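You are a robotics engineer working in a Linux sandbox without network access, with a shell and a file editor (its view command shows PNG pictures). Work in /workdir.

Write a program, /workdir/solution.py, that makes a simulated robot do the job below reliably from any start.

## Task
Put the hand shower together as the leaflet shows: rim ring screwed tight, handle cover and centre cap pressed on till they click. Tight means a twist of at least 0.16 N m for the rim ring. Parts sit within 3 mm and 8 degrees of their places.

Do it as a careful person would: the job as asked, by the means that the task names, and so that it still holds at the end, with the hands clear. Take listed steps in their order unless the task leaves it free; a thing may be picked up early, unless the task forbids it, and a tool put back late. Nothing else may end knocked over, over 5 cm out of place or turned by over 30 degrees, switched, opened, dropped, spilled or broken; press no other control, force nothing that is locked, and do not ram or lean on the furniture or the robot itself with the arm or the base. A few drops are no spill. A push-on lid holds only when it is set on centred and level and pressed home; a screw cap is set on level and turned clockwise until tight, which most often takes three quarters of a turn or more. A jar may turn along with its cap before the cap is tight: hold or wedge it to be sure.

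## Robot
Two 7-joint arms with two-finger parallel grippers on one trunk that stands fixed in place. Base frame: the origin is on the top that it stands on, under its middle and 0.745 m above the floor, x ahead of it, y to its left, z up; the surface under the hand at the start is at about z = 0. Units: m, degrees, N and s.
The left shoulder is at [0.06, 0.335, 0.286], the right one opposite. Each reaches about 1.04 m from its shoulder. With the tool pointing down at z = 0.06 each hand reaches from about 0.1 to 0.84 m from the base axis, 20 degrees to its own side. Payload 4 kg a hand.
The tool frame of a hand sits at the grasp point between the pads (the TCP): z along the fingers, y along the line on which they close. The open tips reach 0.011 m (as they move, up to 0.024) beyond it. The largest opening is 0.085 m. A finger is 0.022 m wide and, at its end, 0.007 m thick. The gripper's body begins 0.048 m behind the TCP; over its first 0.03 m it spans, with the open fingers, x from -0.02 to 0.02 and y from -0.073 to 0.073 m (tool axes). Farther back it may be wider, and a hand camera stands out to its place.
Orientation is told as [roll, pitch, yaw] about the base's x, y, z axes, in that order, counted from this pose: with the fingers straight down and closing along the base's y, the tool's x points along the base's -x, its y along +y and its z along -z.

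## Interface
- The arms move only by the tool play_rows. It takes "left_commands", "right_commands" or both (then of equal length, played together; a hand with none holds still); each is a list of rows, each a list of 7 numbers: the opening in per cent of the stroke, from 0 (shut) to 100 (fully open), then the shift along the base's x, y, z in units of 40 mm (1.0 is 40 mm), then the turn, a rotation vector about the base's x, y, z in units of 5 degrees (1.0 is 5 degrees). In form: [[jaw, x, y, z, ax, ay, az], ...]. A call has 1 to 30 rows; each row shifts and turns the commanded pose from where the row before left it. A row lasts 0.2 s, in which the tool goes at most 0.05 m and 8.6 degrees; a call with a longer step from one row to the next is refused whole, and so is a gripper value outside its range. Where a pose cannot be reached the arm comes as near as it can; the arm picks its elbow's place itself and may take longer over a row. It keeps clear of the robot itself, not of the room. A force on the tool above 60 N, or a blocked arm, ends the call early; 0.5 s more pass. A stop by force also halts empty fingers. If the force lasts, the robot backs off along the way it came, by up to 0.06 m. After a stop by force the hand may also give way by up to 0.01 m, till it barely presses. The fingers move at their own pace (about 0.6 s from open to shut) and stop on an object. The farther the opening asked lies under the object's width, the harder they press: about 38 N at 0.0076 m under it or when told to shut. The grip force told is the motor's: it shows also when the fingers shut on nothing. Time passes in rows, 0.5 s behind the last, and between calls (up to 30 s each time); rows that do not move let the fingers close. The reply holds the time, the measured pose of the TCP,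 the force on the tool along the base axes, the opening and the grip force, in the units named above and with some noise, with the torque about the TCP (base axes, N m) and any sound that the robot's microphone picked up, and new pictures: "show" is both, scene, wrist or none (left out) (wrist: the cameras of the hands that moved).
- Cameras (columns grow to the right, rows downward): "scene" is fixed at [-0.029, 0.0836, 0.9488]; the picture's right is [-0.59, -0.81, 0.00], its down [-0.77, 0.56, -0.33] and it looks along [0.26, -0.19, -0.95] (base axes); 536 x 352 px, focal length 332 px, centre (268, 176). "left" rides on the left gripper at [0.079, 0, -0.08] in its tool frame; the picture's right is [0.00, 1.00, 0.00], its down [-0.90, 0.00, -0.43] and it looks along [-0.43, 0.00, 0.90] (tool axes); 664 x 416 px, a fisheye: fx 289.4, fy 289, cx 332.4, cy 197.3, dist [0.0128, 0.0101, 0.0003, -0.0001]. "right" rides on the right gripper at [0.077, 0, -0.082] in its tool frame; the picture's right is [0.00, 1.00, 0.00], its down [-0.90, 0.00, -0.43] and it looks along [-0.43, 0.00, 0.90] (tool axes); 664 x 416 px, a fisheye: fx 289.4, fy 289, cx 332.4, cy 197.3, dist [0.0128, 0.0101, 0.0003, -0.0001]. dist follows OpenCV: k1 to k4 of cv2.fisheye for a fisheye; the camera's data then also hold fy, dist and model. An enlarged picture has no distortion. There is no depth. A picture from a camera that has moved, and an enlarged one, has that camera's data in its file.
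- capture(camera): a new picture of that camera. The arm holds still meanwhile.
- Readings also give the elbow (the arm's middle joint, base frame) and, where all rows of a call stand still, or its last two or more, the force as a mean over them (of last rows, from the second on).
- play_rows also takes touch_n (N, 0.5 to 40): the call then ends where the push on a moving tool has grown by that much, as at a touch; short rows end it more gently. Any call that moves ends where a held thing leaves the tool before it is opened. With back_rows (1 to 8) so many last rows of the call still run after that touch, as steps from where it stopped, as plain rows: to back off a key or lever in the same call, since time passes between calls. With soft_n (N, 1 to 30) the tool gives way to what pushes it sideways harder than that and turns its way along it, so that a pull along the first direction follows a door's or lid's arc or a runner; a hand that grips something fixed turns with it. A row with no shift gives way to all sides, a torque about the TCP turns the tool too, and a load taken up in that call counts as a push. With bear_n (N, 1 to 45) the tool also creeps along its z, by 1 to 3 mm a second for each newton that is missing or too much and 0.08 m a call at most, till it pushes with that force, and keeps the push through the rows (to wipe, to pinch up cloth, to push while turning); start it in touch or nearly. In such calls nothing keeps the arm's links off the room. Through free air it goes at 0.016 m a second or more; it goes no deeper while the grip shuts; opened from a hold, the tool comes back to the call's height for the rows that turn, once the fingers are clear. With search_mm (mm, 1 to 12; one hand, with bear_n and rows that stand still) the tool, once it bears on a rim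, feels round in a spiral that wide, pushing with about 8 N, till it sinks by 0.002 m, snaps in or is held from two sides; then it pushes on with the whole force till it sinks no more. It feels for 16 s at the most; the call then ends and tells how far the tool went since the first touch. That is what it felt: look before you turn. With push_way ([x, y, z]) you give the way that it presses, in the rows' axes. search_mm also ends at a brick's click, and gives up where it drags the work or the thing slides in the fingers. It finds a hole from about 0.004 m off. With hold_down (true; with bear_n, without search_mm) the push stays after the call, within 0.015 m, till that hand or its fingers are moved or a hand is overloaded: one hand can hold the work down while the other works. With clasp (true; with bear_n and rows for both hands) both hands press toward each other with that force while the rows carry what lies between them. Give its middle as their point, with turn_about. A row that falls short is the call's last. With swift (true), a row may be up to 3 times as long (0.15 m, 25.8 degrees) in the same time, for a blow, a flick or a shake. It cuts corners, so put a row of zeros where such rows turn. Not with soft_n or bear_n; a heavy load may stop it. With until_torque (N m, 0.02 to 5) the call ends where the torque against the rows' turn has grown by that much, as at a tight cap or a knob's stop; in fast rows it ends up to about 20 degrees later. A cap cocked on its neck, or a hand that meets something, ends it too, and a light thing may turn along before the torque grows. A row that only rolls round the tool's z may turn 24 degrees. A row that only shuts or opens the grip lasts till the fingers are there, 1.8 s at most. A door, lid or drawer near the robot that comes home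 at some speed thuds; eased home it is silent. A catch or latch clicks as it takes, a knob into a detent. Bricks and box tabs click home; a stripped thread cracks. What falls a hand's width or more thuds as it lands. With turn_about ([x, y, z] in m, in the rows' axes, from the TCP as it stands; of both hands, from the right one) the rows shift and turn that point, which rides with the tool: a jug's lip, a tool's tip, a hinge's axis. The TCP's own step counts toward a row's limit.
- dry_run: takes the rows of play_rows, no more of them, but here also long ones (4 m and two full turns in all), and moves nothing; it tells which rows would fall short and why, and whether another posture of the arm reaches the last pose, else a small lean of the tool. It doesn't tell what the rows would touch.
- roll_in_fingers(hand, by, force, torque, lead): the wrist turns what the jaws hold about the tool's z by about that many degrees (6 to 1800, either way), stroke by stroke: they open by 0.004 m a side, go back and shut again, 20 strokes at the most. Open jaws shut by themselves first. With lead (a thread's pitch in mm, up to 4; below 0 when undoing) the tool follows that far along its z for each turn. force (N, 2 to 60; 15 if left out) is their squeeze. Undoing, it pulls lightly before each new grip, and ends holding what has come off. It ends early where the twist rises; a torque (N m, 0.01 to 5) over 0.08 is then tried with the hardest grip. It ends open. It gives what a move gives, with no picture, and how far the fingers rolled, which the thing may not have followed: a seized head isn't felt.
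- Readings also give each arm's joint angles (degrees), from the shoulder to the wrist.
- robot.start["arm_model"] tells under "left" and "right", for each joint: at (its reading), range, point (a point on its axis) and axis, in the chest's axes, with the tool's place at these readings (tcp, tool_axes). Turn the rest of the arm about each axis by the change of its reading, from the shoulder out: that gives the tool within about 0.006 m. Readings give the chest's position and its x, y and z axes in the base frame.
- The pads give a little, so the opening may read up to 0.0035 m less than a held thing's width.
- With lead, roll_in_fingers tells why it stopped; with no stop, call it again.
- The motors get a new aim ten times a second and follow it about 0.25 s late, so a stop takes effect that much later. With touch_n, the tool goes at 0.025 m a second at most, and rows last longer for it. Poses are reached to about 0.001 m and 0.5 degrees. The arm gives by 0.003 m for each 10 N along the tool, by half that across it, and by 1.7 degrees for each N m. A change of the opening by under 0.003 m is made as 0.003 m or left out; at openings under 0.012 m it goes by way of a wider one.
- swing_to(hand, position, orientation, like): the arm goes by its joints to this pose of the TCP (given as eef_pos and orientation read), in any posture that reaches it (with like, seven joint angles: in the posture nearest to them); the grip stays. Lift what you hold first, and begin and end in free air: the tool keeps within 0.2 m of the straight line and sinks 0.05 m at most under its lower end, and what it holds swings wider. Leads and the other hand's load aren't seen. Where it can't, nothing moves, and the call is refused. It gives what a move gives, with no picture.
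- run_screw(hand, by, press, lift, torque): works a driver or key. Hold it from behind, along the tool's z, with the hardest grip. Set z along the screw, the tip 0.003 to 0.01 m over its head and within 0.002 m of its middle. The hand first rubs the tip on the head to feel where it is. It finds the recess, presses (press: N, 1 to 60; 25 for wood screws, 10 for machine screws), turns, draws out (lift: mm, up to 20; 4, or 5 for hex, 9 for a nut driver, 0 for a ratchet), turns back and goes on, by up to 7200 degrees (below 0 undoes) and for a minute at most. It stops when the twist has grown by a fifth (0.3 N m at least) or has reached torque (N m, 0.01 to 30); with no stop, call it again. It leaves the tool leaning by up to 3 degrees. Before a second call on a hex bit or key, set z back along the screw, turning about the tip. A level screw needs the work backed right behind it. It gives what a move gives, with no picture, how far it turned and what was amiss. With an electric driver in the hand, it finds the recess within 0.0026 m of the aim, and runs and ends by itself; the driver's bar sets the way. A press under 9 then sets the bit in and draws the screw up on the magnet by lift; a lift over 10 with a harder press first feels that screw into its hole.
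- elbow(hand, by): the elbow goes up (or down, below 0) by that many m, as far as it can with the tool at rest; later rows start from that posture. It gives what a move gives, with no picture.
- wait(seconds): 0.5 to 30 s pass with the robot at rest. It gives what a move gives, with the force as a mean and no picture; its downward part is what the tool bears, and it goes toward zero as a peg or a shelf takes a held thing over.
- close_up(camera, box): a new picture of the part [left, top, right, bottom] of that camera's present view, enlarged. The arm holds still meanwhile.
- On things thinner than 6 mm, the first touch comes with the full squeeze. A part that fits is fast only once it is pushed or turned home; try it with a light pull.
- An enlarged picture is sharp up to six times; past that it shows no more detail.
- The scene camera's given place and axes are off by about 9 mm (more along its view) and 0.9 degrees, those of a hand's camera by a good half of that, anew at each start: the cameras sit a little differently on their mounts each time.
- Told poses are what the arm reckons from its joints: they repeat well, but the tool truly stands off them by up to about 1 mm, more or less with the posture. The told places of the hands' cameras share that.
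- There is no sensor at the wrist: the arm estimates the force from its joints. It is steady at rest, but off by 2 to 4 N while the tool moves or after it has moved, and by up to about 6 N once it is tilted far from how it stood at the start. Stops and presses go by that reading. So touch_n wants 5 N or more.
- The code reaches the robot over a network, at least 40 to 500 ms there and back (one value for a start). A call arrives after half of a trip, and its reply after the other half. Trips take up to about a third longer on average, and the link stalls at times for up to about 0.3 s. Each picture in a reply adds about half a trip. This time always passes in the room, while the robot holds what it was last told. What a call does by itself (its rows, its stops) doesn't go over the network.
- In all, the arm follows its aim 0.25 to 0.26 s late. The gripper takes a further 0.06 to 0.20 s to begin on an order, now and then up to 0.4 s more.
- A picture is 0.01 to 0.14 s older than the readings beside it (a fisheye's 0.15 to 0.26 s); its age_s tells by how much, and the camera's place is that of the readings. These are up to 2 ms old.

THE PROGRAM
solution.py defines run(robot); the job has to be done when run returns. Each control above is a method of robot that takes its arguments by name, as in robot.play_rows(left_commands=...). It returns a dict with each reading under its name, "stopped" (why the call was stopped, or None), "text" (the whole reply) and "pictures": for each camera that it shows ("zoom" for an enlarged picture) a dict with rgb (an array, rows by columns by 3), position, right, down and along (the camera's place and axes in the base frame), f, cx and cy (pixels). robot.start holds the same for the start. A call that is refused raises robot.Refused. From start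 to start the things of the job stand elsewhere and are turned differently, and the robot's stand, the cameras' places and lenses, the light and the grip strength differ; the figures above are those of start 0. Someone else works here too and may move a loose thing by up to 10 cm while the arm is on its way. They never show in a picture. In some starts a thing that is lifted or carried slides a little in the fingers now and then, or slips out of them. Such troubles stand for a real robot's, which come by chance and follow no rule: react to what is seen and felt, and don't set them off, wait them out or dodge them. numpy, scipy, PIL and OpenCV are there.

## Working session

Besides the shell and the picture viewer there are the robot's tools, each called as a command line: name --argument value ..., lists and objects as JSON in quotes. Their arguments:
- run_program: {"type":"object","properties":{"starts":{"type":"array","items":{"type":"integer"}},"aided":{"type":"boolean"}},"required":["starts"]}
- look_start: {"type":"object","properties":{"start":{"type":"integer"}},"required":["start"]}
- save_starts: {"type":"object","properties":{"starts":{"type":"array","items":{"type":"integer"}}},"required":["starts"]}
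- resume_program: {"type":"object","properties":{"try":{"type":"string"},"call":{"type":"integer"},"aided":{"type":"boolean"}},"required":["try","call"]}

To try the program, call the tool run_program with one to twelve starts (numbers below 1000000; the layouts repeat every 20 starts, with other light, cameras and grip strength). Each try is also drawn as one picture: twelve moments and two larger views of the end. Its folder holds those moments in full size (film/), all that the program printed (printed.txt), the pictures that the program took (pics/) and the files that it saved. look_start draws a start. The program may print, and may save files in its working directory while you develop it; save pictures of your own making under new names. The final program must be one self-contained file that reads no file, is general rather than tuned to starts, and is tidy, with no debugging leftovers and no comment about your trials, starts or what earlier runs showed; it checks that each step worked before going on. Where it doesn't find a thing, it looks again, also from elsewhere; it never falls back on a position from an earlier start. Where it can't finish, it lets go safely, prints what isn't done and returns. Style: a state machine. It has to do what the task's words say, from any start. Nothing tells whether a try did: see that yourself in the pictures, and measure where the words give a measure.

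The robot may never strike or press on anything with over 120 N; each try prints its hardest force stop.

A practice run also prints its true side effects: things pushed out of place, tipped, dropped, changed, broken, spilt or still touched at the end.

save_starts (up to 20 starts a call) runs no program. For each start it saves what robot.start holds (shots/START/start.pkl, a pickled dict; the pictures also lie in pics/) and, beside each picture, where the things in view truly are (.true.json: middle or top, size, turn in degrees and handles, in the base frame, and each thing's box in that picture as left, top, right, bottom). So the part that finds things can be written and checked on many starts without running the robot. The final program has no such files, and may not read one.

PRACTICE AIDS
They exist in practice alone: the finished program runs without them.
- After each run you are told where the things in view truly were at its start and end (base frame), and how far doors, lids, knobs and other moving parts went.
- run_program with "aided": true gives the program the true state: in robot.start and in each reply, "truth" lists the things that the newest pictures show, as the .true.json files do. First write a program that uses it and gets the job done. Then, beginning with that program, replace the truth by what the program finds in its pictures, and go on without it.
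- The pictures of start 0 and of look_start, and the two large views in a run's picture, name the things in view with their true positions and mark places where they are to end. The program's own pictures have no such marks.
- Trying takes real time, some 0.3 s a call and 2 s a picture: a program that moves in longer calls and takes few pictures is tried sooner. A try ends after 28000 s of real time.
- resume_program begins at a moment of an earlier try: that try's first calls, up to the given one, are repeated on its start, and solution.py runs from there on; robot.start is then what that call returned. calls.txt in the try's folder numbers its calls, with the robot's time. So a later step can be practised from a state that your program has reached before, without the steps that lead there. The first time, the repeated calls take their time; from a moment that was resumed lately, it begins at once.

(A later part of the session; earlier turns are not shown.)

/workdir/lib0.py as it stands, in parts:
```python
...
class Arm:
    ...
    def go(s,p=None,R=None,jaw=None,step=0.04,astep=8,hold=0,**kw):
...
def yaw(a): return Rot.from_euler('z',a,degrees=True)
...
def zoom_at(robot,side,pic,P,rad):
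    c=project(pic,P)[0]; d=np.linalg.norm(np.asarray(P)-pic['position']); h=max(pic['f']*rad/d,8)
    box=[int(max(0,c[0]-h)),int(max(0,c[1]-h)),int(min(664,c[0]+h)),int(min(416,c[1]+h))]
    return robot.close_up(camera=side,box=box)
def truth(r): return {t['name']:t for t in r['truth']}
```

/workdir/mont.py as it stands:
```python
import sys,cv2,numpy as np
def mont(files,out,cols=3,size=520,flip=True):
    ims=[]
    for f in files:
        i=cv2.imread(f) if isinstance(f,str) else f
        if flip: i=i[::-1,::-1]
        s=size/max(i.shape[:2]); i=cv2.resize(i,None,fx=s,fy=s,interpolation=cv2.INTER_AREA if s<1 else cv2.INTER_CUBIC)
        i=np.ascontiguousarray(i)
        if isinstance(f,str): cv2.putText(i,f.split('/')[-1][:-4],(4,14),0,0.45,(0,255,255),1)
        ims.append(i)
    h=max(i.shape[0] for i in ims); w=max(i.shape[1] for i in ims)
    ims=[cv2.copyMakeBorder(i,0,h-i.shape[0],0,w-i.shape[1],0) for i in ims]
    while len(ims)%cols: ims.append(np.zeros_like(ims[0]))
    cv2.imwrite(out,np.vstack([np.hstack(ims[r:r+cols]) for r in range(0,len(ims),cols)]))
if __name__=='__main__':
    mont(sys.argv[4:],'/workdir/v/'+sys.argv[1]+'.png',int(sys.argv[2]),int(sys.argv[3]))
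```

run_program --starts '[1]' --aided true

```text
start 1: the program ran to its end; ended at 49 s after 34 calls; force stops 0; side effects: none; picture: runs/005_start1/film.png
truly, at the start (base frame, m): bead cartridge middle [0.524, -0.223, 0.02], turned -129.0 degrees; swirl wheel middle [0.21, 0.067, 0.016], turned 165.0 degrees; spreader plate middle [0.289, -0.238, 0.016], turned 139.0 degrees; nozzle plate middle [0.323, 0.013, 0.018], turned -60.0 degrees; rim seal middle [0.177, -0.014, 0.022], turned -45.0 degrees; handle cover middle [0.552, -0.299, 0.019], turned -141.0 degrees; rim ring middle [0.374, -0.303, 0.019], turned 79.0 degrees; centre cap middle [0.491, -0.166, 0.018], turned 2.0 degrees; hand shower leaflet middle [0.53, 0.044, 0.133], turned -47.0 degrees; shower body middle [0.376, -0.178, 0.033], turned -45.0 degrees; hand shower board middle [0.368, -0.142, 0.015], turned -45.0 degrees
truly, at the end (base frame, m): bead cartridge middle [0.524, -0.223, 0.02], turned -129.0 degrees; swirl wheel middle [0.21, 0.067, 0.016], turned 165.0 degrees; spreader plate middle [0.289, -0.238, 0.016], turned 139.0 degrees; nozzle plate middle [0.323, 0.013, 0.018], turned -60.0 degrees; rim seal middle [0.177, -0.014, 0.022], turned -45.0 degrees; handle cover middle [0.552, -0.299, 0.019], turned -141.0 degrees; rim ring middle [0.374, -0.303, 0.019], turned 79.0 degrees; centre cap middle [0.491, -0.166, 0.018], turned 2.0 degrees; shower body middle [0.376, -0.178, 0.033], turned -45.0 degrees; hand shower board middle [0.368, -0.142, 0.015], turned -45.0 degrees; blue pyjama top middle [0.794, -0.28, 0.039], its own corners (two of the hem, then the upper outer ends) [[0.778, -0.468, 0.002], [0.981, -0.263, 0.002], [0.859, -0.246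, 0.047], [0.758, -0.34, 0.047]], the middle of its top edge [0.866, -0.35, 0.047], 43% lying open; folded pyjama top middle [0.804, -0.288, 0.01], turned -46.0 degrees; hand shower leaflet middle [0.53, 0.044, 0.133], turned -47.0 degrees
'folded pyjama top', 'centre': [0.804, -0.288, 0.01], 'size': [0.189, 0.229, 0.021], 'yaw': -46.0, 'tilt': 0, 'foot_top_z': [0.0, 0.021]}, {'name': 'hand shower leaflet', 'centre': [0.53, 0.044, 0.133], 'size': [0.42, 0.193, 0.265], 'yaw': -47.0, 'tilt': 0, 'foot_top_z': [0.0, 0.265]}], 'pictures': {}}
{'stopped': None, 'text': 'every row is in reach', 'every row is in reach': '', 'truth': [{'name': 'bead cartridge', 'centre': [0.524, -0.223, 0.02], 'size': [0.079, 0.017, 0.017], 'yaw': -129.0, 'tilt': 11, 'foot_top_z': [0.01, 0.03]}, {'name': 'swirl wheel', 'centre': [0.21, 0.067, 0.016], 'size': [0.045, 0.045, 0.008], 'yaw': 165.0, 'tilt': 0, 'foot_top_z': [0.012, 0.02]}, {'name': 'spreader plate', 'centre': [0.289, -0.238, 0.016], 'size': [0.045, 0.045, 0.008], 'yaw': 139.0, 'tilt': 0, 'foot_top_z': [0.012, 0.02]}, {'name': 'nozzle plate', 'centre': [0.323, 0.013, 0.018], 'size': [0.045, 0.045, 0.012], 'yaw': -60.0, 'tilt': 0, 'foot_top_z': [0.012, 0.024]}, {'name': 'rim seal', 'centre': [0.177, -0.014, 0.022], 'size': [0.059, 0.059, 0.004], 'yaw': -45.0, 'tilt': 0, 'foot_top_z': [0.02, 0.024]}, {'name': 'handle cover', 'centre': [0.552, -0.299, 0.019], 'size': [0.081, 0.026, 0.014], 'yaw': -141.0, 'tilt': 0, 'foot_top_z': [0.012, 0.026]}, {'name': 'rim ring', 'centre': [0.374, -0.303, 0.019], 'size': [0.059, 0.059, 0.013], 'yaw': 79.0, 'tilt': 0, 'foot_top_z': [0.012, 0.025]}, {'name': 'centre cap', 'centre': [0.491, -0.166, 0.018], 'size': [0.018, 0.018, 0.012], 'yaw': 2.0, 'tilt': 0, 'foot_top_z': [0.012, 0.024]}, {'name': 'shower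 body', 'centre': [0.376, -0.178, 0.033], 'size': [0.193, 0.059, 0.042], 'yaw': -45.0, 'tilt': 0, 'foot_top_z': [0.012, 0.054]}, {'name': 'hand shower board', 'centre': [0.368, -0.142, 0.015], 'size': [0.58, 0.25, 0.029], 'yaw': -45.0, 'tilt': 0, 'foot_top_z': [0.0, 0.029]}, {'name': 'blue pyjama top', 'centre': [0.794, -0.28, 0.039], 'corners': [[0.831, -0.112, 0.014], [0.624, -0.321, 0.016], [0.778, -0.468, 0.002], [0.981, -0.263, 0.002]], 'top_z': 0.056, 'own_corners': [[0.778, -0.468, 0.002], [0.981, -0.263, 0.002], [0.859, -0.246, 0.047], [0.758, -0.34, 0.047]], 'lies_open': 0.43, 'neck': [0.866, -0.35, 0.047]}, {'name': 'folded pyjama top', 'centre': [0.804, -0.288, 0.01], 'size': [0.189, 0.229, 0.021], 'yaw': -46.0, 'tilt': 0, 'foot_top_z': [0.0, 0.021]}, {'name': 'hand shower leaflet', 'centre': [0.53, 0.044, 0.133], 'size': [0.42, 0.193, 0.265], 'yaw': -47.0, 'tilt': 0, 'foot_top_z': [0.0, 0.265]}], 'pictures': {}}
```

```bash
cd /workdir; cat runs/005*/printed.txt | sed "s/'truth.*//" | cut -c1-900
```

```text
clock: 5.5 | right_eef_pos: [0.3066, -0.2195, 0.1314] | right_contact_force: [2.2, 1.6, 1.9] | right_wrist_torque: [0.1, 0.21, 0.0] | right_finger_gap: 0.0853 | right_finger_force: 0.1 | right joints allow a turn about the tool's z of: [100.0, -360.0]
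clock: 7.1
left_eef_pos: [0.2994, 0.3005, 0.36]
left_orientation: [0.0, 0.1, 0.0]
left_contact_force: [1.3, -0.6, -0.4]
left_wrist_torque: [0.07, 0.14, -0.2]
left_finger_gap: 0.0853
left_finger_force: 0.0
left_joint angles: [19.2, -10.1, 9.8, 105.6, 1.8, 84.5, 170.3]
left_elbow: [-0.007, 0.3589, 0.6999]
right_eef_pos: [0.2756, -0.2505, 0.115]
right_orientation: [0.2, -6.7, 45.1]
right_contact_force: [1.5, -0.5, 2.2]
right_wrist_torque: [0.19, 0.33, -0.09]
right_finger_gap: 0.0853
right_finger_force: 0.1
right_joint angles: [0.3, 8.4, -16.5, 145.0, -2.7, 21.1, -149.0]
right_elbow: [0.12, -0.3351, 0.702]
right hand out of reach, approached as far as the arm can: row 4 (row 4: joint 4 at its end (1 is at the shoulder); short by 0.006 m and 3.0 degrees)
right joints allow a turn about the tool's z of: [30.0, -360.0]
chest position: [-0.0, 0.0001, 0.2858]
chest axes: [[1.0, 0.0, 0.0], [0.0, 1.0, 0.0], [0.0, 0.0, 1.0]]
clock: 9.1 | right_eef_pos: [0.4507, -0.35, 0.0792] | right_contact_force: [-0.9, 0.7, 1.0] | right_wrist_torque: [0.06, -0.38, 0.04] | right_finger_gap: 0.0853 | right_finger_force: 0.1 | right joints allow a turn about the tool's z of: [110.0, -360.0]
[0, 0, 0] [ 0.45 -0.35  0.08] [0.4505, -0.3501, 0.0801] [-0.1, -0.1, 44.7] [-0.1, 0.1, 1.0] 10.1
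[0, 0, 0] [ 0.45 -0.35  0.08] [0.4505, -0.3501, 0.0801] [-0.1, -0.1, 44.7] [-0.2, 0.2, 1.1] 11.2
[0.0005, 0, 0] [ 0.4505 -0.35    0.08  ] [0.4505, -0.3501, 0.0801] [-0.1, -0.1, 44.7] [-0.2, 0.1, 1.1] 12.2
[0.0005, 0, 0] [ 0.451 -0.35   0.08 ] [0.4516, -0.35, 0.0801] [-0.1, -0.1, 44.7] [-0.4, 0.6, 0.7] 13.2
[0.0005, 0, 0] [ 0.4515 -0.35    0.08  ] [0.4516, -0.35, 0.0801] [-0.1, -0.1, 44.7] [-0.3, 0.7, 0.7] 14.3
[-0.0005, 0, 0] [ 0.451 -0.35   0.08 ] [0.4516, -0.35, 0.0801] [-0.1, -0.1, 44.7] [-0.3, 0.8, 0.6] 15.3
[-0.0005, 0, 0] [ 0.4505 -0.35    0.08  ] [0.4516, -0.35, 0.0801] [-0.1, -0.1, 44.7] [-0.4, 0.7, 0.7] 16.3
[0, 0.001, 0] [ 0.4505 -0.349   0.08  ] [0.4505, -0.3487, 0.0802] [-0.1, -0.1, 44.7] [-0.5, 1.1, 1.4] 17.4
[0, -0.001, 0] [ 0.4505 -0.35    0.08  ] [0.4506, -0.35, 0.0801] [-0.1, -0.1, 44.7] [-1.2, 0.5, 1.4] 18.4
[0, 0, -0.02] [ 0.4505 -0.35    0.06  ] [0.451, -0.3501, 0.0605] [-0.1, -0.1, 44.7] [1.0, -0.2, 3.1] 19.4
[0, 0, 0.02] [ 0.4505 -0.35    0.08  ] [0.4505, -0.35, 0.08] [-0.1, -0.1, 44.7] [2.3, -0.3, 0.9] 20.5
[0.4502, -0.3501, 0.045] 0.0853
STOP stopped in row 13 (right hand): the force on the tool changed by as much as was asked; the commanded pose now lies on the row's line, as far along as the tool got
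100 clock: 25.2 | right_eef_pos: [0.4509, -0.3501, 0.0231] | right_contact_force: [2.0, -1.3, 4.0] | right_wrist_torque: [0.33, 0.23, 0.0] | right_finger_gap: 0.0853 | right_finger_force: 0.1 | right joints allow a turn about the tool's z of: [110.0, -360.0] | stopped in row 13 (right hand): the force on the tool changed by as much as was asked; the commanded pose now lies on the row's line, as far along as the tool got
clock: 26.8 | right_eef_pos: [0.4509, -0.3501, 0.0231] | right_contact_force: [1.8, -1.4, 4.0] | right_mean force: [1.87, -1.37, 3.96] | right_wrist_torque: [0.33, 0.22, 0.0] | right_finger_gap: 0.0853 | right_finger_force: 0.1
[0.4498, -0.3501, 0.0453] 0.0645
STOP stopped in row 10 (right hand): the force on the tool changed by as much as was asked; the commanded pose now lies on the row's line, as far along as the tool got
75 clock: 30.8 | right_eef_pos: [0.4491, -0.3496, 0.03] | right_contact_force: [2.4, 0.9, 2.0] | right_wrist_torque: [-0.17, 0.4, -0.02] | right_finger_gap: 0.0645 | right_finger_force: 0.1 | right joints allow a turn about the tool's z of: [110.0, -360.0] | stopped in row 10 (right hand): the force on the tool changed by as much as was asked; the commanded pose now lies on the row's line, as far along as the tool got
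clock: 32.4 | right_eef_pos: [0.4492, -0.3496, 0.03] | right_contact_force: [2.3, 0.9, 1.7] | right_mean force: [2.36, 0.87, 1.82] | right_wrist_torque: [-0.14, 0.38, -0.01] | right_finger_gap: 0.0645 | right_finger_force: 0.2
[0.4504, -0.3497, 0.0445] 0.0473
STOP stopped in row 7 (right hand): the force on the tool changed by as much as was asked; the commanded pose now lies on the row's line, as far along as the tool got
55 clock: 36.0 | right_eef_pos: [0.4507, -0.3497, 0.0336] | right_contact_force: [2.1, 0.2, 2.8] | right_wrist_torque: [0.11, 0.26, -0.03] | right_finger_gap: 0.0473 | right_finger_force: 0.3 | right joints allow a turn about the tool's z of: [110.0, -360.0] | stopped in row 7 (right hand): the force on the tool changed by as much as was asked; the commanded pose now lies on the row's line, as far along as the tool got
clock: 37.6 | right_eef_pos: [0.4508, -0.3498, 0.0336] | right_contact_force: [2.2, 0.2, 2.6] | right_mean force: [2.17, 0.23, 2.63] | right_wrist_torque: [0.11, 0.24, -0.05] | right_finger_gap: 0.0473 | right_finger_force: 0.1
[0.4498, -0.3502, 0.0448] 0.0213
STOP stopped in row 7 (right hand): the force on the tool changed by as much as was asked; the commanded pose now lies on the row's line, as far along as the tool got
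25 clock: 41.1 | right_eef_pos: [0.4497, -0.35, 0.0365] | right_contact_force: [0.9, 0.3, 1.4] | right_wrist_torque: [0.09, 0.11, -0.14] | right_finger_gap: 0.0213 | right_finger_force: 0.0 | right joints allow a turn about the tool's z of: [110.0, -360.0] | stopped in row 7 (right hand): the force on the tool changed by as much as was asked; the commanded pose now lies on the row's line, as far along as the tool got
clock: 42.8 | right_eef_pos: [0.4499, -0.3501, 0.0365] | right_contact_force: [1.2, 0.3, 1.1] | right_mean force: [1.24, 0.27, 1.07] | right_wrist_torque: [0.11, 0.12, -0.12] | right_finger_gap: 0.0213 | right_finger_force: 0.0
[0.4503, -0.3501, 0.0451] 0.0
STOP stopped in row 7 (right hand): the force on the tool changed by as much as was asked; the commanded pose now lies on the row's line, as far along as the tool got
0 clock: 46.2 | right_eef_pos: [0.4505, -0.3502, 0.0362] | right_contact_force: [0.9, 1.1, 2.8] | right_wrist_torque: [-0.24, 0.11, -0.13] | right_finger_gap: 0.0 | right_finger_force: 33.7 | right joints allow a turn about the tool's z of: [110.0, -360.0] | stopped in row 7 (right hand): the force on the tool changed by as much as was asked; the commanded pose now lies on the row's line, as far along as the tool got
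clock: 47.9 | right_eef_pos: [0.4505, -0.3502, 0.0362] | right_contact_force: [0.8, 1.1, 2.3] | right_mean force: [0.75, 1.13, 2.42] | right_wrist_torque: [-0.22, 0.09, -0.14] | right_finger_gap: 0.0 | right_finger_force: 31.6
{'stopped': None, 'text': 'right hand would fall short: row 1, 2, 3, 4 (row 1: joint 4 at its end (1 is at the shoulder); short by 0.092 m and 0.0 degrees; no clear posture reaches the last pose from here; it does with the tool turned by [-21.0, 21.0, 0.0] degrees about the base axes)', 'right hand would fall short': 'row 1, 2, 3, 4 (row 1: joint 4 at its end (1 is at the shoulder); short by 0.092 m and 0.0 degrees; no clear posture reaches the last pose from here; it does with the tool turned by [-21.0, 21.0, 0.0] degrees about the base axes)', 
{'stopped': None, 'text': 'right hand would fall short: row 3 (row 3: joint 6, 7 at its end (1 is at the shoulder); short by 0.002 m and 66.0 degrees; another posture of the arm reaches the last pose)', 'right hand would fall short': 'row 3 (row 3: joint 6, 7 at its end (1 is at the shoulder); short by 0.002 m and 66.0 degrees; another posture of the arm reaches the last pose)', 
{'stopped': None, 'text': 'every row is in reach', 'every row is in reach': '', 
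```

```bash
cd /workdir
cat >> lib0.py <<'E'
def tip(g): return .0108+np.sqrt(.0571**2-(.0376-(.085-g)/2)**2)-.043
def pct(g): return float(np.clip(g/.0853*100,0,100))
def short(r,s='right'):
    extra=[l for l in r['text'].split('\n') if not l.startswith(('left_','chest','right_','clock','right joints','left joints'))]
    return f"t={r['clock']} p={r[s+'_eef_pos']} o={r[s+'_orientation']} F={r[s+'_contact_force']} T={r[s+'_wrist_torque']} gap={r[s+'_finger_gap']} ff={r[s+'_finger_force']} {extra}"
def tshow(r,*names):
    T=truth(r)
    for n in names:
        for k,t in T.items():
            if n in k: print('   ',k,t['centre'],t['size'],t['yaw'],t['tilt'],t['foot_top_z'])
E
cat lib0.py > solution.py; cat >> solution.py <<'E'
def run(robot):
    L=Arm(robot,'left'); R=Arm(robot,'right'); T=truth(robot.start)
    L.go([0.3,0.3,0.36]); 
    u=np.array([.7071,-.7071]); v=np.array([.7071,.7071]); B=np.array([.3677,-.1414]); cup=B-.035*u-.02*v; ch=cup+.097*u
    def look(P,rad=.045):
        r=robot.capture(camera='right'); zoom_at(robot,'right',r['pictures']['right'],P,rad); return r
    def pick(n,ya,w,ztip,close=0):
        P=T[n]['centre']; print('==',n)
        R.go([P[0],P[1],.09],yaw(ya),jaw=pct(w+.016)); look(P)
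        r=R.go([P[0],P[1],ztip+tip(w)],step=.01,hold=1); print(short(r))
        r=R.go(jaw=pct(close),hold=3); print(short(r))
        r=R.go([P[0],P[1],.10],step=.015); print(short(r)); r=look(R.p-[0,0,.02]); tshow(r,n)
    def place(n,xy,ya,w,ztip,touch=8):
        R.go([*xy,.10],yaw(ya)); r=look([*xy,.06],.055); tshow(r,n); print(short(r))
        R.go([*xy,ztip+tip(w)+.018],step=.01)
        r=R.go([*xy,ztip+tip(w)],step=.002,touch_n=touch); print(short(r)); r=look([*xy,.04]); tshow(r,n)
    def release(n,w):
        r=R.go(jaw=pct(w+.012),hold=3); print(short(r))
        R.go([*R.p[:2],.10],step=.015); r=look([*R.p[:2],.035],.055); tshow(r,n,'body')
    n='bead cartridge'; pick(n,T[n]['yaw']+180,.017,.0165); place(n,ch,-45,.017,.0225); release(n,.017)
    n='handle cover'; pick(n,T[n]['yaw']+180,.026,.015); place(n,ch,-45,.026,.02,15); release(n,.026)
    R.go([*ch,.07],jaw=0,hold=2); r=R.go([*ch,.05],step=.002,touch_n=30); print(short(r)); R.go([*ch,.1]); tshow(look([*ch,.03],.055),'cover','cart')
    for n,zt in (('swirl wheel',.0155),('spreader plate',.0155),('nozzle plate',.018)):
        pick(n,45,.045,zt); place(n,cup,45,.045,.045); release(n,.045)
E
```

```text
(no output)
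```

run_program --starts '[1]' --aided true

```text
start 1: the program crashed; ended at 17 s after 12 calls; force stops 0; side effects: shower beads is still touched; picture: runs/006_start1/film.png
truly, at the start (base frame, m): bead cartridge middle [0.524, -0.223, 0.02], turned -129.0 degrees; swirl wheel middle [0.21, 0.067, 0.016], turned 165.0 degrees; spreader plate middle [0.289, -0.238, 0.016], turned 139.0 degrees; nozzle plate middle [0.323, 0.013, 0.018], turned -60.0 degrees; rim seal middle [0.177, -0.014, 0.022], turned -45.0 degrees; handle cover middle [0.552, -0.299, 0.019], turned -141.0 degrees; rim ring middle [0.374, -0.303, 0.019], turned 79.0 degrees; centre cap middle [0.491, -0.166, 0.018], turned 2.0 degrees; hand shower leaflet middle [0.53, 0.044, 0.133], turned -47.0 degrees; shower body middle [0.376, -0.178, 0.033], turned -45.0 degrees; hand shower board middle [0.368, -0.142, 0.015], turned -45.0 degrees
truly, at the end (base frame, m): bead cartridge middle [0.396, -0.199, 0.077], turned 135.0 degrees; swirl wheel middle [0.21, 0.067, 0.016], turned 165.0 degrees; spreader plate middle [0.289, -0.238, 0.016], turned 139.0 degrees; nozzle plate middle [0.323, 0.013, 0.018], turned -60.0 degrees; rim seal middle [0.177, -0.014, 0.022], turned -45.0 degrees; handle cover middle [0.552, -0.299, 0.019], turned -141.0 degrees; rim ring middle [0.374, -0.303, 0.019], turned 79.0 degrees; centre cap middle [0.491, -0.166, 0.018], turned 2.0 degrees; shower body middle [0.376, -0.178, 0.033], turned -45.0 degrees; hand shower board middle [0.368, -0.142, 0.015], turned -45.0 degrees; hand shower leaflet middle [0.53, 0.044, 0.133], turned -47.0 degrees; blue pyjama top middle [0.794, -0.28, 0.039], its own corners (two of the hem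, then the upper outer ends) [[0.778, -0.468, 0.002], [0.981, -0.263, 0.002], [0.859, -0.246, 0.047], [0.758, -0.34, 0.047]], the middle of its top edge [0.866, -0.35, 0.047], 43% lying open; folded pyjama top middle [0.795, -0.289, 0.031], turned -44.0 degrees; folded pyjama top middle [0.804, -0.288, 0.01], turned -46.0 degrees
== bead cartridge
t=9.3 p=[0.5241, -0.223, 0.0425] o=[0.2, 0.1, 50.8] F=[2.3, -0.7, 2.0] T=[0.24, 0.14, -0.07] gap=0.0333 ff=0.0 []
t=11.2 p=[0.5244, -0.2212, 0.0454] o=[-0.1, -0.3, 50.9] F=[1.1, 3.2, 10.0] T=[-0.16, 0.09, -0.05] gap=0.0165 ff=43.7 []
t=12.6 p=[0.5241, -0.2225, 0.101] o=[0.0, 0.0, 50.9] F=[1.3, -0.1, 0.2] T=[0.27, 0.06, -0.18] gap=0.0165 ff=44.1 []
    bead cartridge [0.524, -0.223, 0.077] [0.079, 0.017, 0.017] -129.0 6 [0.067, 0.086]
    bead cartridge [0.396, -0.199, 0.077] [0.079, 0.017, 0.017] 135.0 6 [0.068, 0.087]
Traceback (most recent call last):
  File "solution.py", line 65, in run
    n='bead cartridge'; pick(n,T[n]['yaw']+180,.017,.0165); place(n,ch,-45,.017,.0225); release(n,.017)
                                                            ~~~~~^^^^^^^^^^^^^^^^^^^^^
  File "solution.py", line 59, in place
    R.go([*xy,.10],yaw(ya)); r=look([*xy,.06],.055); tshow(r,n); print(short(r))
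                                                                       ~~~~~^^^
  File "solution.py", line 40, in short
    return f"t={r['clock']} p={r[s+'_eef_pos']} o={r[s+'_orientation']} F={r[s+'_contact_force']} T={r[s+'_wrist_torque']} gap={r[s+'_finger_gap']} ff={r[s+'_finger_force']} {extra}"
                ~^^^^^^^^^
KeyError: 'clock'
```

```bash
cd /workdir; cat runs/006*/printed.txt | cut -c1-330;  F=(runs/006_start1/pics/*zoom.png); python3 mont.py a 6 300 ${F[@]}
```

```text
== bead cartridge
t=9.3 p=[0.5241, -0.223, 0.0425] o=[0.2, 0.1, 50.8] F=[2.3, -0.7, 2.0] T=[0.24, 0.14, -0.07] gap=0.0333 ff=0.0 []
t=11.2 p=[0.5244, -0.2212, 0.0454] o=[-0.1, -0.3, 50.9] F=[1.1, 3.2, 10.0] T=[-0.16, 0.09, -0.05] gap=0.0165 ff=43.7 []
t=12.6 p=[0.5241, -0.2225, 0.101] o=[0.0, 0.0, 50.9] F=[1.3, -0.1, 0.2] T=[0.27, 0.06, -0.18] gap=0.0165 ff=44.1 []
    bead cartridge [0.524, -0.223, 0.077] [0.079, 0.017, 0.017] -129.0 6 [0.067, 0.086]
    bead cartridge [0.396, -0.199, 0.077] [0.079, 0.017, 0.017] 135.0 6 [0.068, 0.087]
Traceback (most recent call last):
  File "solution.py", line 65, in run
    n='bead cartridge'; pick(n,T[n]['yaw']+180,.017,.0165); place(n,ch,-45,.017,.0225); release(n,.017)
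                                                            ~~~~~^^^^^^^^^^^^^^^^^^^^^
  File "solution.py", line 59, in place
    R.go([*xy,.10],yaw(ya)); r=look([*xy,.06],.055); tshow(r,n); print(short(r))
                                                                       ~~~~~^^^
  File "solution.py", line 40, in short
    return f"t={r['clock']} p={r[s+'_eef_pos']} o={r[s+'_orientation']} F={r[s+'_contact_force']} T={r[s+'_wrist_torque']} gap={r[s+'_finger_gap']} ff={r[s+'_finger_force']} {extra}"
                ~^^^^^^^^^
KeyError: 'clock'
```

View /workdir/v/a.png

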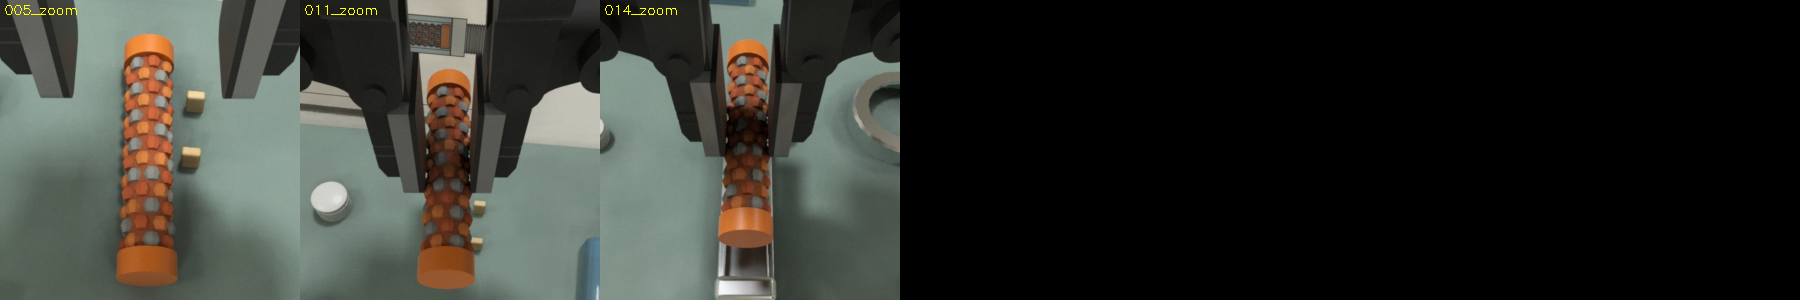

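```bash
cd /workdir; sed -i 's/tshow(r,n); print(short(r))$/tshow(r,n)/' solution.py; sed -i "s/^    n='bead cartridge'; pick(n,T\[n\]\['yaw'\]+180,.017,.0165)/    n='bead cartridge'; pick(n,T[n]['yaw']+180,.017,.0195)/" solution.py
```

```text
(no output)
```

run_program --starts '[1]' --aided true

```text
start 1: the program ran to its end; ended at 111 s after 101 calls; force stops 0; side effects: none; picture: runs/007_start1/film.png
truly, at the start (base frame, m): bead cartridge middle [0.524, -0.223, 0.02], turned -129.0 degrees; swirl wheel middle [0.21, 0.067, 0.016], turned 165.0 degrees; spreader plate middle [0.289, -0.238, 0.016], turned 139.0 degrees; nozzle plate middle [0.323, 0.013, 0.018], turned -60.0 degrees; rim seal middle [0.177, -0.014, 0.022], turned -45.0 degrees; handle cover middle [0.552, -0.299, 0.019], turned -141.0 degrees; rim ring middle [0.374, -0.303, 0.019], turned 79.0 degrees; centre cap middle [0.491, -0.166, 0.018], turned 2.0 degrees; hand shower leaflet middle [0.53, 0.044, 0.133], turned -47.0 degrees; shower body middle [0.376, -0.178, 0.033], turned -45.0 degrees; hand shower board middle [0.368, -0.142, 0.015], turned -45.0 degrees
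truly, at the end (base frame, m): bead cartridge middle [0.397, -0.199, 0.025], turned 135.0 degrees; swirl wheel middle [0.21, 0.067, 0.016], turned 165.0 degrees; spreader plate middle [0.289, -0.238, 0.016], turned 139.0 degrees; nozzle plate middle [0.323, 0.013, 0.018], turned -60.0 degrees; rim seal middle [0.177, -0.014, 0.022], turned -45.0 degrees; handle cover middle [0.396, -0.198, 0.03], turned 135.0 degrees; rim ring middle [0.372, -0.313, 0.019], turned 68.0 degrees; centre cap middle [0.491, -0.166, 0.018], turned 2.0 degrees; shower body middle [0.376, -0.178, 0.033], turned -45.0 degrees; hand shower board middle [0.368, -0.142, 0.015], turned -45.0 degrees; hand shower leaflet middle [0.53, 0.044, 0.133], turned -47.0 degrees; blue pyjama top middle [0.794, -0.28, 0.039], its own corners (two of the hem, then the upper outer ends) [[0.778, -0.468, 0.002], [0.981, -0.263, 0.002], [0.859, -0.246, 0.047], [0.758, -0.34, 0.047]], the middle of its top edge [0.866, -0.35, 0.047], 43% lying open; folded pyjama top middle [0.804, -0.288, 0.01], turned -46.0 degrees
0.2181, 0.0701] o=[-0.1, -0.1, 15.6] F=[1.1, 0.5, 1.9] T=[-0.02, 0.16, -0.02] gap=0.0 ff=35.9 []
    swirl wheel [0.21, 0.067, 0.016] [0.045, 0.045, 0.008] 165.0 0 [0.012, 0.02]
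t=70.7 p=[0.3902, -0.2179, 0.0703] o=[0.0, -0.1, 15.7] F=[1.0, 0.5, 2.0] T=[-0.01, 0.16, -0.04] gap=0.0573 ff=0.1 []
    swirl wheel [0.21, 0.067, 0.016] [0.045, 0.045, 0.008] 165.0 0 [0.012, 0.02]
    shower body [0.376, -0.178, 0.033] [0.193, 0.059, 0.042] -45.0 0 [0.012, 0.054]
== spreader plate
t=76.1 p=[0.3499, -0.3259, 0.0431] o=[0.1, -0.2, 15.7] F=[0.6, 0.3, 6.7] T=[0.16, 0.13, -0.04] gap=0.0615 ff=1.3 []
t=78.5 p=[0.3507, -0.3252, 0.0415] o=[-0.1, 0.0, 15.5] F=[-0.1, -1.5, 0.5] T=[0.19, -0.17, -0.21] gap=0.0 ff=35.3 []
t=80.2 p=[0.3506, -0.3254, 0.1044] o=[-0.1, -0.1, 15.5] F=[0.7, -1.5, 0.9] T=[0.42, -0.07, -0.15] gap=0.0 ff=35.2 []
    spreader plate [0.289, -0.238, 0.016] [0.045, 0.045, 0.008] 139.0 0 [0.012, 0.02]
    spreader plate [0.289, -0.238, 0.016] [0.045, 0.045, 0.008] 139.0 0 [0.012, 0.02]
t=87.2 p=[0.3901, -0.2186, 0.0708] o=[-0.1, 0.0, 15.5] F=[3.6, -0.3, 2.4] T=[0.13, 0.33, 0.08] gap=0.0 ff=35.6 []
    spreader plate [0.289, -0.238, 0.016] [0.045, 0.045, 0.008] 139.0 0 [0.012, 0.02]
t=89.6 p=[0.3902, -0.2185, 0.071] o=[-0.1, -0.1, 15.5] F=[3.7, -0.3, 2.4] T=[0.13, 0.33, 0.08] gap=0.0575 ff=0.0 []
    spreader plate [0.289, -0.238, 0.016] [0.045, 0.045, 0.008] 139.0 0 [0.012, 0.02]
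    shower body [0.376, -0.178, 0.033] [0.193, 0.059, 0.042] -45.0 0 [0.012, 0.054]
== nozzle plate
t=96.8 p=[0.384, -0.0745, 0.0445] o=[-0.1, -0.1, 15.5] F=[1.4, 0.1, 2.7] T=[0.11, 0.18, -0.11] gap=0.0615 ff=0.1 []
t=99.1 p=[0.384, -0.0746, 0.0445] o=[-0.1, -0.1, 15.5] F=[1.4, 0.2, 2.8] T=[0.11, 0.18, -0.1] gap=0.0 ff=34.9 []
t=100.5 p=[0.3843, -0.0747, 0.1046] o=[0.0, -0.1, 15.5] F=[1.6, 0.0, 0.9] T=[0.15, 0.15, -0.11] gap=0.0 ff=35.0 []
    nozzle plate [0.323, 0.013, 0.018] [0.045, 0.045, 0.012] -60.0 0 [0.012, 0.024]
    nozzle plate [0.323, 0.013, 0.018] [0.045, 0.045, 0.012] -60.0 0 [0.012, 0.024]
t=106.4 p=[0.39, -0.2182, 0.0715] o=[-0.1, -0.1, 15.5] F=[0.9, -1.6, 2.3] T=[0.36, -0.02, -0.14] gap=0.0 ff=35.0 []
    nozzle plate [0.323, 0.013, 0.018] [0.045, 0.045, 0.012] -60.0 0 [0.012, 0.024]
t=108.9 p=[0.39, -0.2181, 0.0716] o=[-0.1, -0.1, 15.5] F=[0.9, -1.8, 2.4] T=[0.37, -0.02, -0.15] gap=0.0573 ff=0.1 []
    nozzle plate [0.323, 0.013, 0.018] [0.045, 0.045, 0.012] -60.0 0 [0.012, 0.024]
    shower body [0.376, -0.178, 0.033] [0.193, 0.059, 0.042] -45.0 0 [0.012, 0.054]
```

```bash
cd /workdir; cat runs/007*/printed.txt | grep -v ^STOP | sed 's/the force on the tool changed.*got/TOUCH/' | cut -c1-260;  F=(runs/007_start1/pics/*zoom.png); python3 mont.py a 6 300 ${F[@]}
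```

```text
== bead cartridge
t=9.3 p=[0.524, -0.2234, 0.0443] o=[-0.1, 0.0, 50.8] F=[1.8, -1.0, 1.8] T=[0.28, 0.07, -0.1] gap=0.0333 ff=0.0 []
t=10.9 p=[0.5246, -0.2237, 0.0454] o=[-0.3, -0.1, 50.8] F=[3.0, -1.5, 3.6] T=[0.14, 0.16, -0.15] gap=0.016 ff=43.7 []
t=12.4 p=[0.5242, -0.2233, 0.1004] o=[-0.1, -0.1, 50.9] F=[2.0, -0.4, 1.1] T=[0.24, 0.26, -0.1] gap=0.016 ff=44.1 []
    bead cartridge [0.524, -0.223, 0.075] [0.079, 0.017, 0.017] -129.0 11 [0.065, 0.085]
    bead cartridge [0.396, -0.2, 0.075] [0.079, 0.017, 0.017] 135.0 11 [0.065, 0.085]
t=21.7 p=[0.3971, -0.1991, 0.0493] o=[-0.2, -0.1, -45.0] F=[0.3, -1.1, 5.3] T=[0.16, 0.12, 0.07] gap=0.0155 ff=43.8 []
    bead cartridge [0.396, -0.199, 0.024] [0.079, 0.017, 0.017] 135.0 11 [0.014, 0.034]
t=23.8 p=[0.3971, -0.1993, 0.0482] o=[0.0, 0.0, -44.9] F=[1.3, -0.5, 2.4] T=[0.25, 0.16, 0.0] gap=0.0285 ff=0.0 []
    bead cartridge [0.397, -0.199, 0.024] [0.079, 0.017, 0.017] 135.0 11 [0.014, 0.034]
    shower body [0.376, -0.178, 0.033] [0.193, 0.059, 0.042] -45.0 0 [0.012, 0.054]
== handle cover
t=31.0 p=[0.5517, -0.2989, 0.0402] o=[0.0, 0.1, 38.8] F=[1.4, 0.1, 1.2] T=[0.16, -0.02, 0.07] gap=0.0415 ff=0.1 []
t=33.1 p=[0.5519, -0.2989, 0.0405] o=[0.0, 0.1, 39.1] F=[1.0, 0.2, 1.4] T=[0.08, -0.14, 0.03] gap=0.026 ff=44.3 []
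t=34.9 p=[0.5515, -0.2989, 0.101] o=[0.0, 0.0, 39.2] F=[1.2, 0.1, 2.3] T=[0.18, 0.03, -0.19] gap=0.026 ff=44.3 []
    handle cover [0.551, -0.298, 0.08] [0.081, 0.026, 0.014] -141.0 0 [0.073, 0.087]
    handle cover [0.396, -0.199, 0.08] [0.081, 0.026, 0.014] 135.0 0 [0.072, 0.087]
t=42.6 p=[0.3965, -0.1987, 0.0529] o=[0.1, 0.0, -44.9] F=[-0.1, 0.5, 2.2] T=[0.03, -0.15, 0.07] gap=0.026 ff=43.4 ["stopped in row 9 (right hand): TOUCH"]
    handle cover [0.396, -0.198, 0.031] [0.081, 0.026, 0.014] 135.0 0 [0.024, 0.038]
t=44.7 p=[0.3965, -0.1985, 0.0529] o=[0.1, 0.0, -44.9] F=[0.3, 0.6, 0.5] T=[0.0, -0.14, 0.11] gap=0.0375 ff=0.1 []
    handle cover [0.396, -0.198, 0.031] [0.081, 0.026, 0.014] 135.0 0 [0.024, 0.038]
    shower body [0.376, -0.178, 0.033] [0.193, 0.059, 0.042] -45.0 0 [0.012, 0.054]
t=51.3 p=[0.3976, -0.2007, 0.0606] o=[0.3, 0.0, -44.9] F=[-4.0, -1.2, 30.4] T=[-0.04, 0.05, -0.13] gap=0.0 ff=33.9 ['heard: snap']
    handle cover [0.396, -0.198, 0.03] [0.081, 0.026, 0.014] 135.0 0 [0.023, 0.037]
    bead cartridge [0.397, -0.199, 0.025] [0.079, 0.017, 0.017] 135.0 12 [0.015, 0.035]
== swirl wheel
t=58.0 p=[0.2716, -0.0209, 0.0412] o=[-0.3, -0.2, 15.6] F=[-0.1, 1.6, 1.1] T=[-0.14, -0.12, -0.07] gap=0.0607 ff=0.1 []
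t=59.8 p=[0.2715, -0.0209, 0.0411] o=[-0.3, -0.2, 15.6] F=[-0.1, 1.5, 1.2] T=[-0.13, -0.11, -0.08] gap=0.0 ff=35.7 []
t=61.6 p=[0.2712, -0.0215, 0.1037] o=[-0.2, -0.2, 15.6] F=[0.1, 1.2, 0.3] T=[-0.09, -0.11, -0.1] gap=0.0 ff=35.5 []
    swirl wheel [0.21, 0.067, 0.016] [0.045, 0.045, 0.008] 165.0 0 [0.012, 0.02]
    swirl wheel [0.21, 0.067, 0.016] [0.045, 0.045, 0.008] 165.0 0 [0.012, 0.02]
t=68.5 p=[0.3901, -0.2181, 0.0701] o=[-0.1, -0.1, 15.6] F=[1.1, 0.5, 1.9] T=[-0.02, 0.16, -0.02] gap=0.0 ff=35.9 []
    swirl wheel [0.21, 0.067, 0.016] [0.045, 0.045, 0.008] 165.0 0 [0.012, 0.02]
t=70.7 p=[0.3902, -0.2179, 0.0703] o=[0.0, -0.1, 15.7] F=[1.0, 0.5, 2.0] T=[-0.01, 0.16, -0.04] gap=0.0573 ff=0.1 []
    swirl wheel [0.21, 0.067, 0.016] [0.045, 0.045, 0.008] 165.0 0 [0.012, 0.02]
    shower body [0.376, -0.178, 0.033] [0.193, 0.059, 0.042] -45.0 0 [0.012, 0.054]
== spreader plate
t=76.1 p=[0.3499, -0.3259, 0.0431] o=[0.1, -0.2, 15.7] F=[0.6, 0.3, 6.7] T=[0.16, 0.13, -0.04] gap=0.0615 ff=1.3 []
t=78.5 p=[0.3507, -0.3252, 0.0415] o=[-0.1, 0.0, 15.5] F=[-0.1, -1.5, 0.5] T=[0.19, -0.17, -0.21] gap=0.0 ff=35.3 []
t=80.2 p=[0.3506, -0.3254, 0.1044] o=[-0.1, -0.1, 15.5] F=[0.7, -1.5, 0.9] T=[0.42, -0.07, -0.15] gap=0.0 ff=35.2 []
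    spreader plate [0.289, -0.238, 0.016] [0.045, 0.045, 0.008] 139.0 0 [0.012, 0.02]
    spreader plate [0.289, -0.238, 0.016] [0.045, 0.045, 0.008] 139.0 0 [0.012, 0.02]
t=87.2 p=[0.3901, -0.2186, 0.0708] o=[-0.1, 0.0, 15.5] F=[3.6, -0.3, 2.4] T=[0.13, 0.33, 0.08] gap=0.0 ff=35.6 []
    spreader plate [0.289, -0.238, 0.016] [0.045, 0.045, 0.008] 139.0 0 [0.012, 0.02]
t=89.6 p=[0.3902, -0.2185, 0.071] o=[-0.1, -0.1, 15.5] F=[3.7, -0.3, 2.4] T=[0.13, 0.33, 0.08] gap=0.0575 ff=0.0 []
    spreader plate [0.289, -0.238, 0.016] [0.045, 0.045, 0.008] 139.0 0 [0.012, 0.02]
    shower body [0.376, -0.178, 0.033] [0.193, 0.059, 0.042] -45.0 0 [0.012, 0.054]
== nozzle plate
t=96.8 p=[0.384, -0.0745, 0.0445] o=[-0.1, -0.1, 15.5] F=[1.4, 0.1, 2.7] T=[0.11, 0.18, -0.11] gap=0.0615 ff=0.1 []
t=99.1 p=[0.384, -0.0746, 0.0445] o=[-0.1, -0.1, 15.5] F=[1.4, 0.2, 2.8] T=[0.11, 0.18, -0.1] gap=0.0 ff=34.9 []
t=100.5 p=[0.3843, -0.0747, 0.1046] o=[0.0, -0.1, 15.5] F=[1.6, 0.0, 0.9] T=[0.15, 0.15, -0.11] gap=0.0 ff=35.0 []
    nozzle plate [0.323, 0.013, 0.018] [0.045, 0.045, 0.012] -60.0 0 [0.012, 0.024]
    nozzle plate [0.323, 0.013, 0.018] [0.045, 0.045, 0.012] -60.0 0 [0.012, 0.024]
t=106.4 p=[0.39, -0.2182, 0.0715] o=[-0.1, -0.1, 15.5] F=[0.9, -1.6, 2.3] T=[0.36, -0.02, -0.14] gap=0.0 ff=35.0 []
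    nozzle plate [0.323, 0.013, 0.018] [0.045, 0.045, 0.012] -60.0 0 [0.012, 0.024]
t=108.9 p=[0.39, -0.2181, 0.0716] o=[-0.1, -0.1, 15.5] F=[0.9, -1.8, 2.4] T=[0.37, -0.02, -0.15] gap=0.0573 ff=0.1 []
    nozzle plate [0.323, 0.013, 0.018] [0.045, 0.045, 0.012] -60.0 0 [0.012, 0.024]
    shower body [0.376, -0.178, 0.033] [0.193, 0.059, 0.042] -45.0 0 [0.012, 0.054]
```

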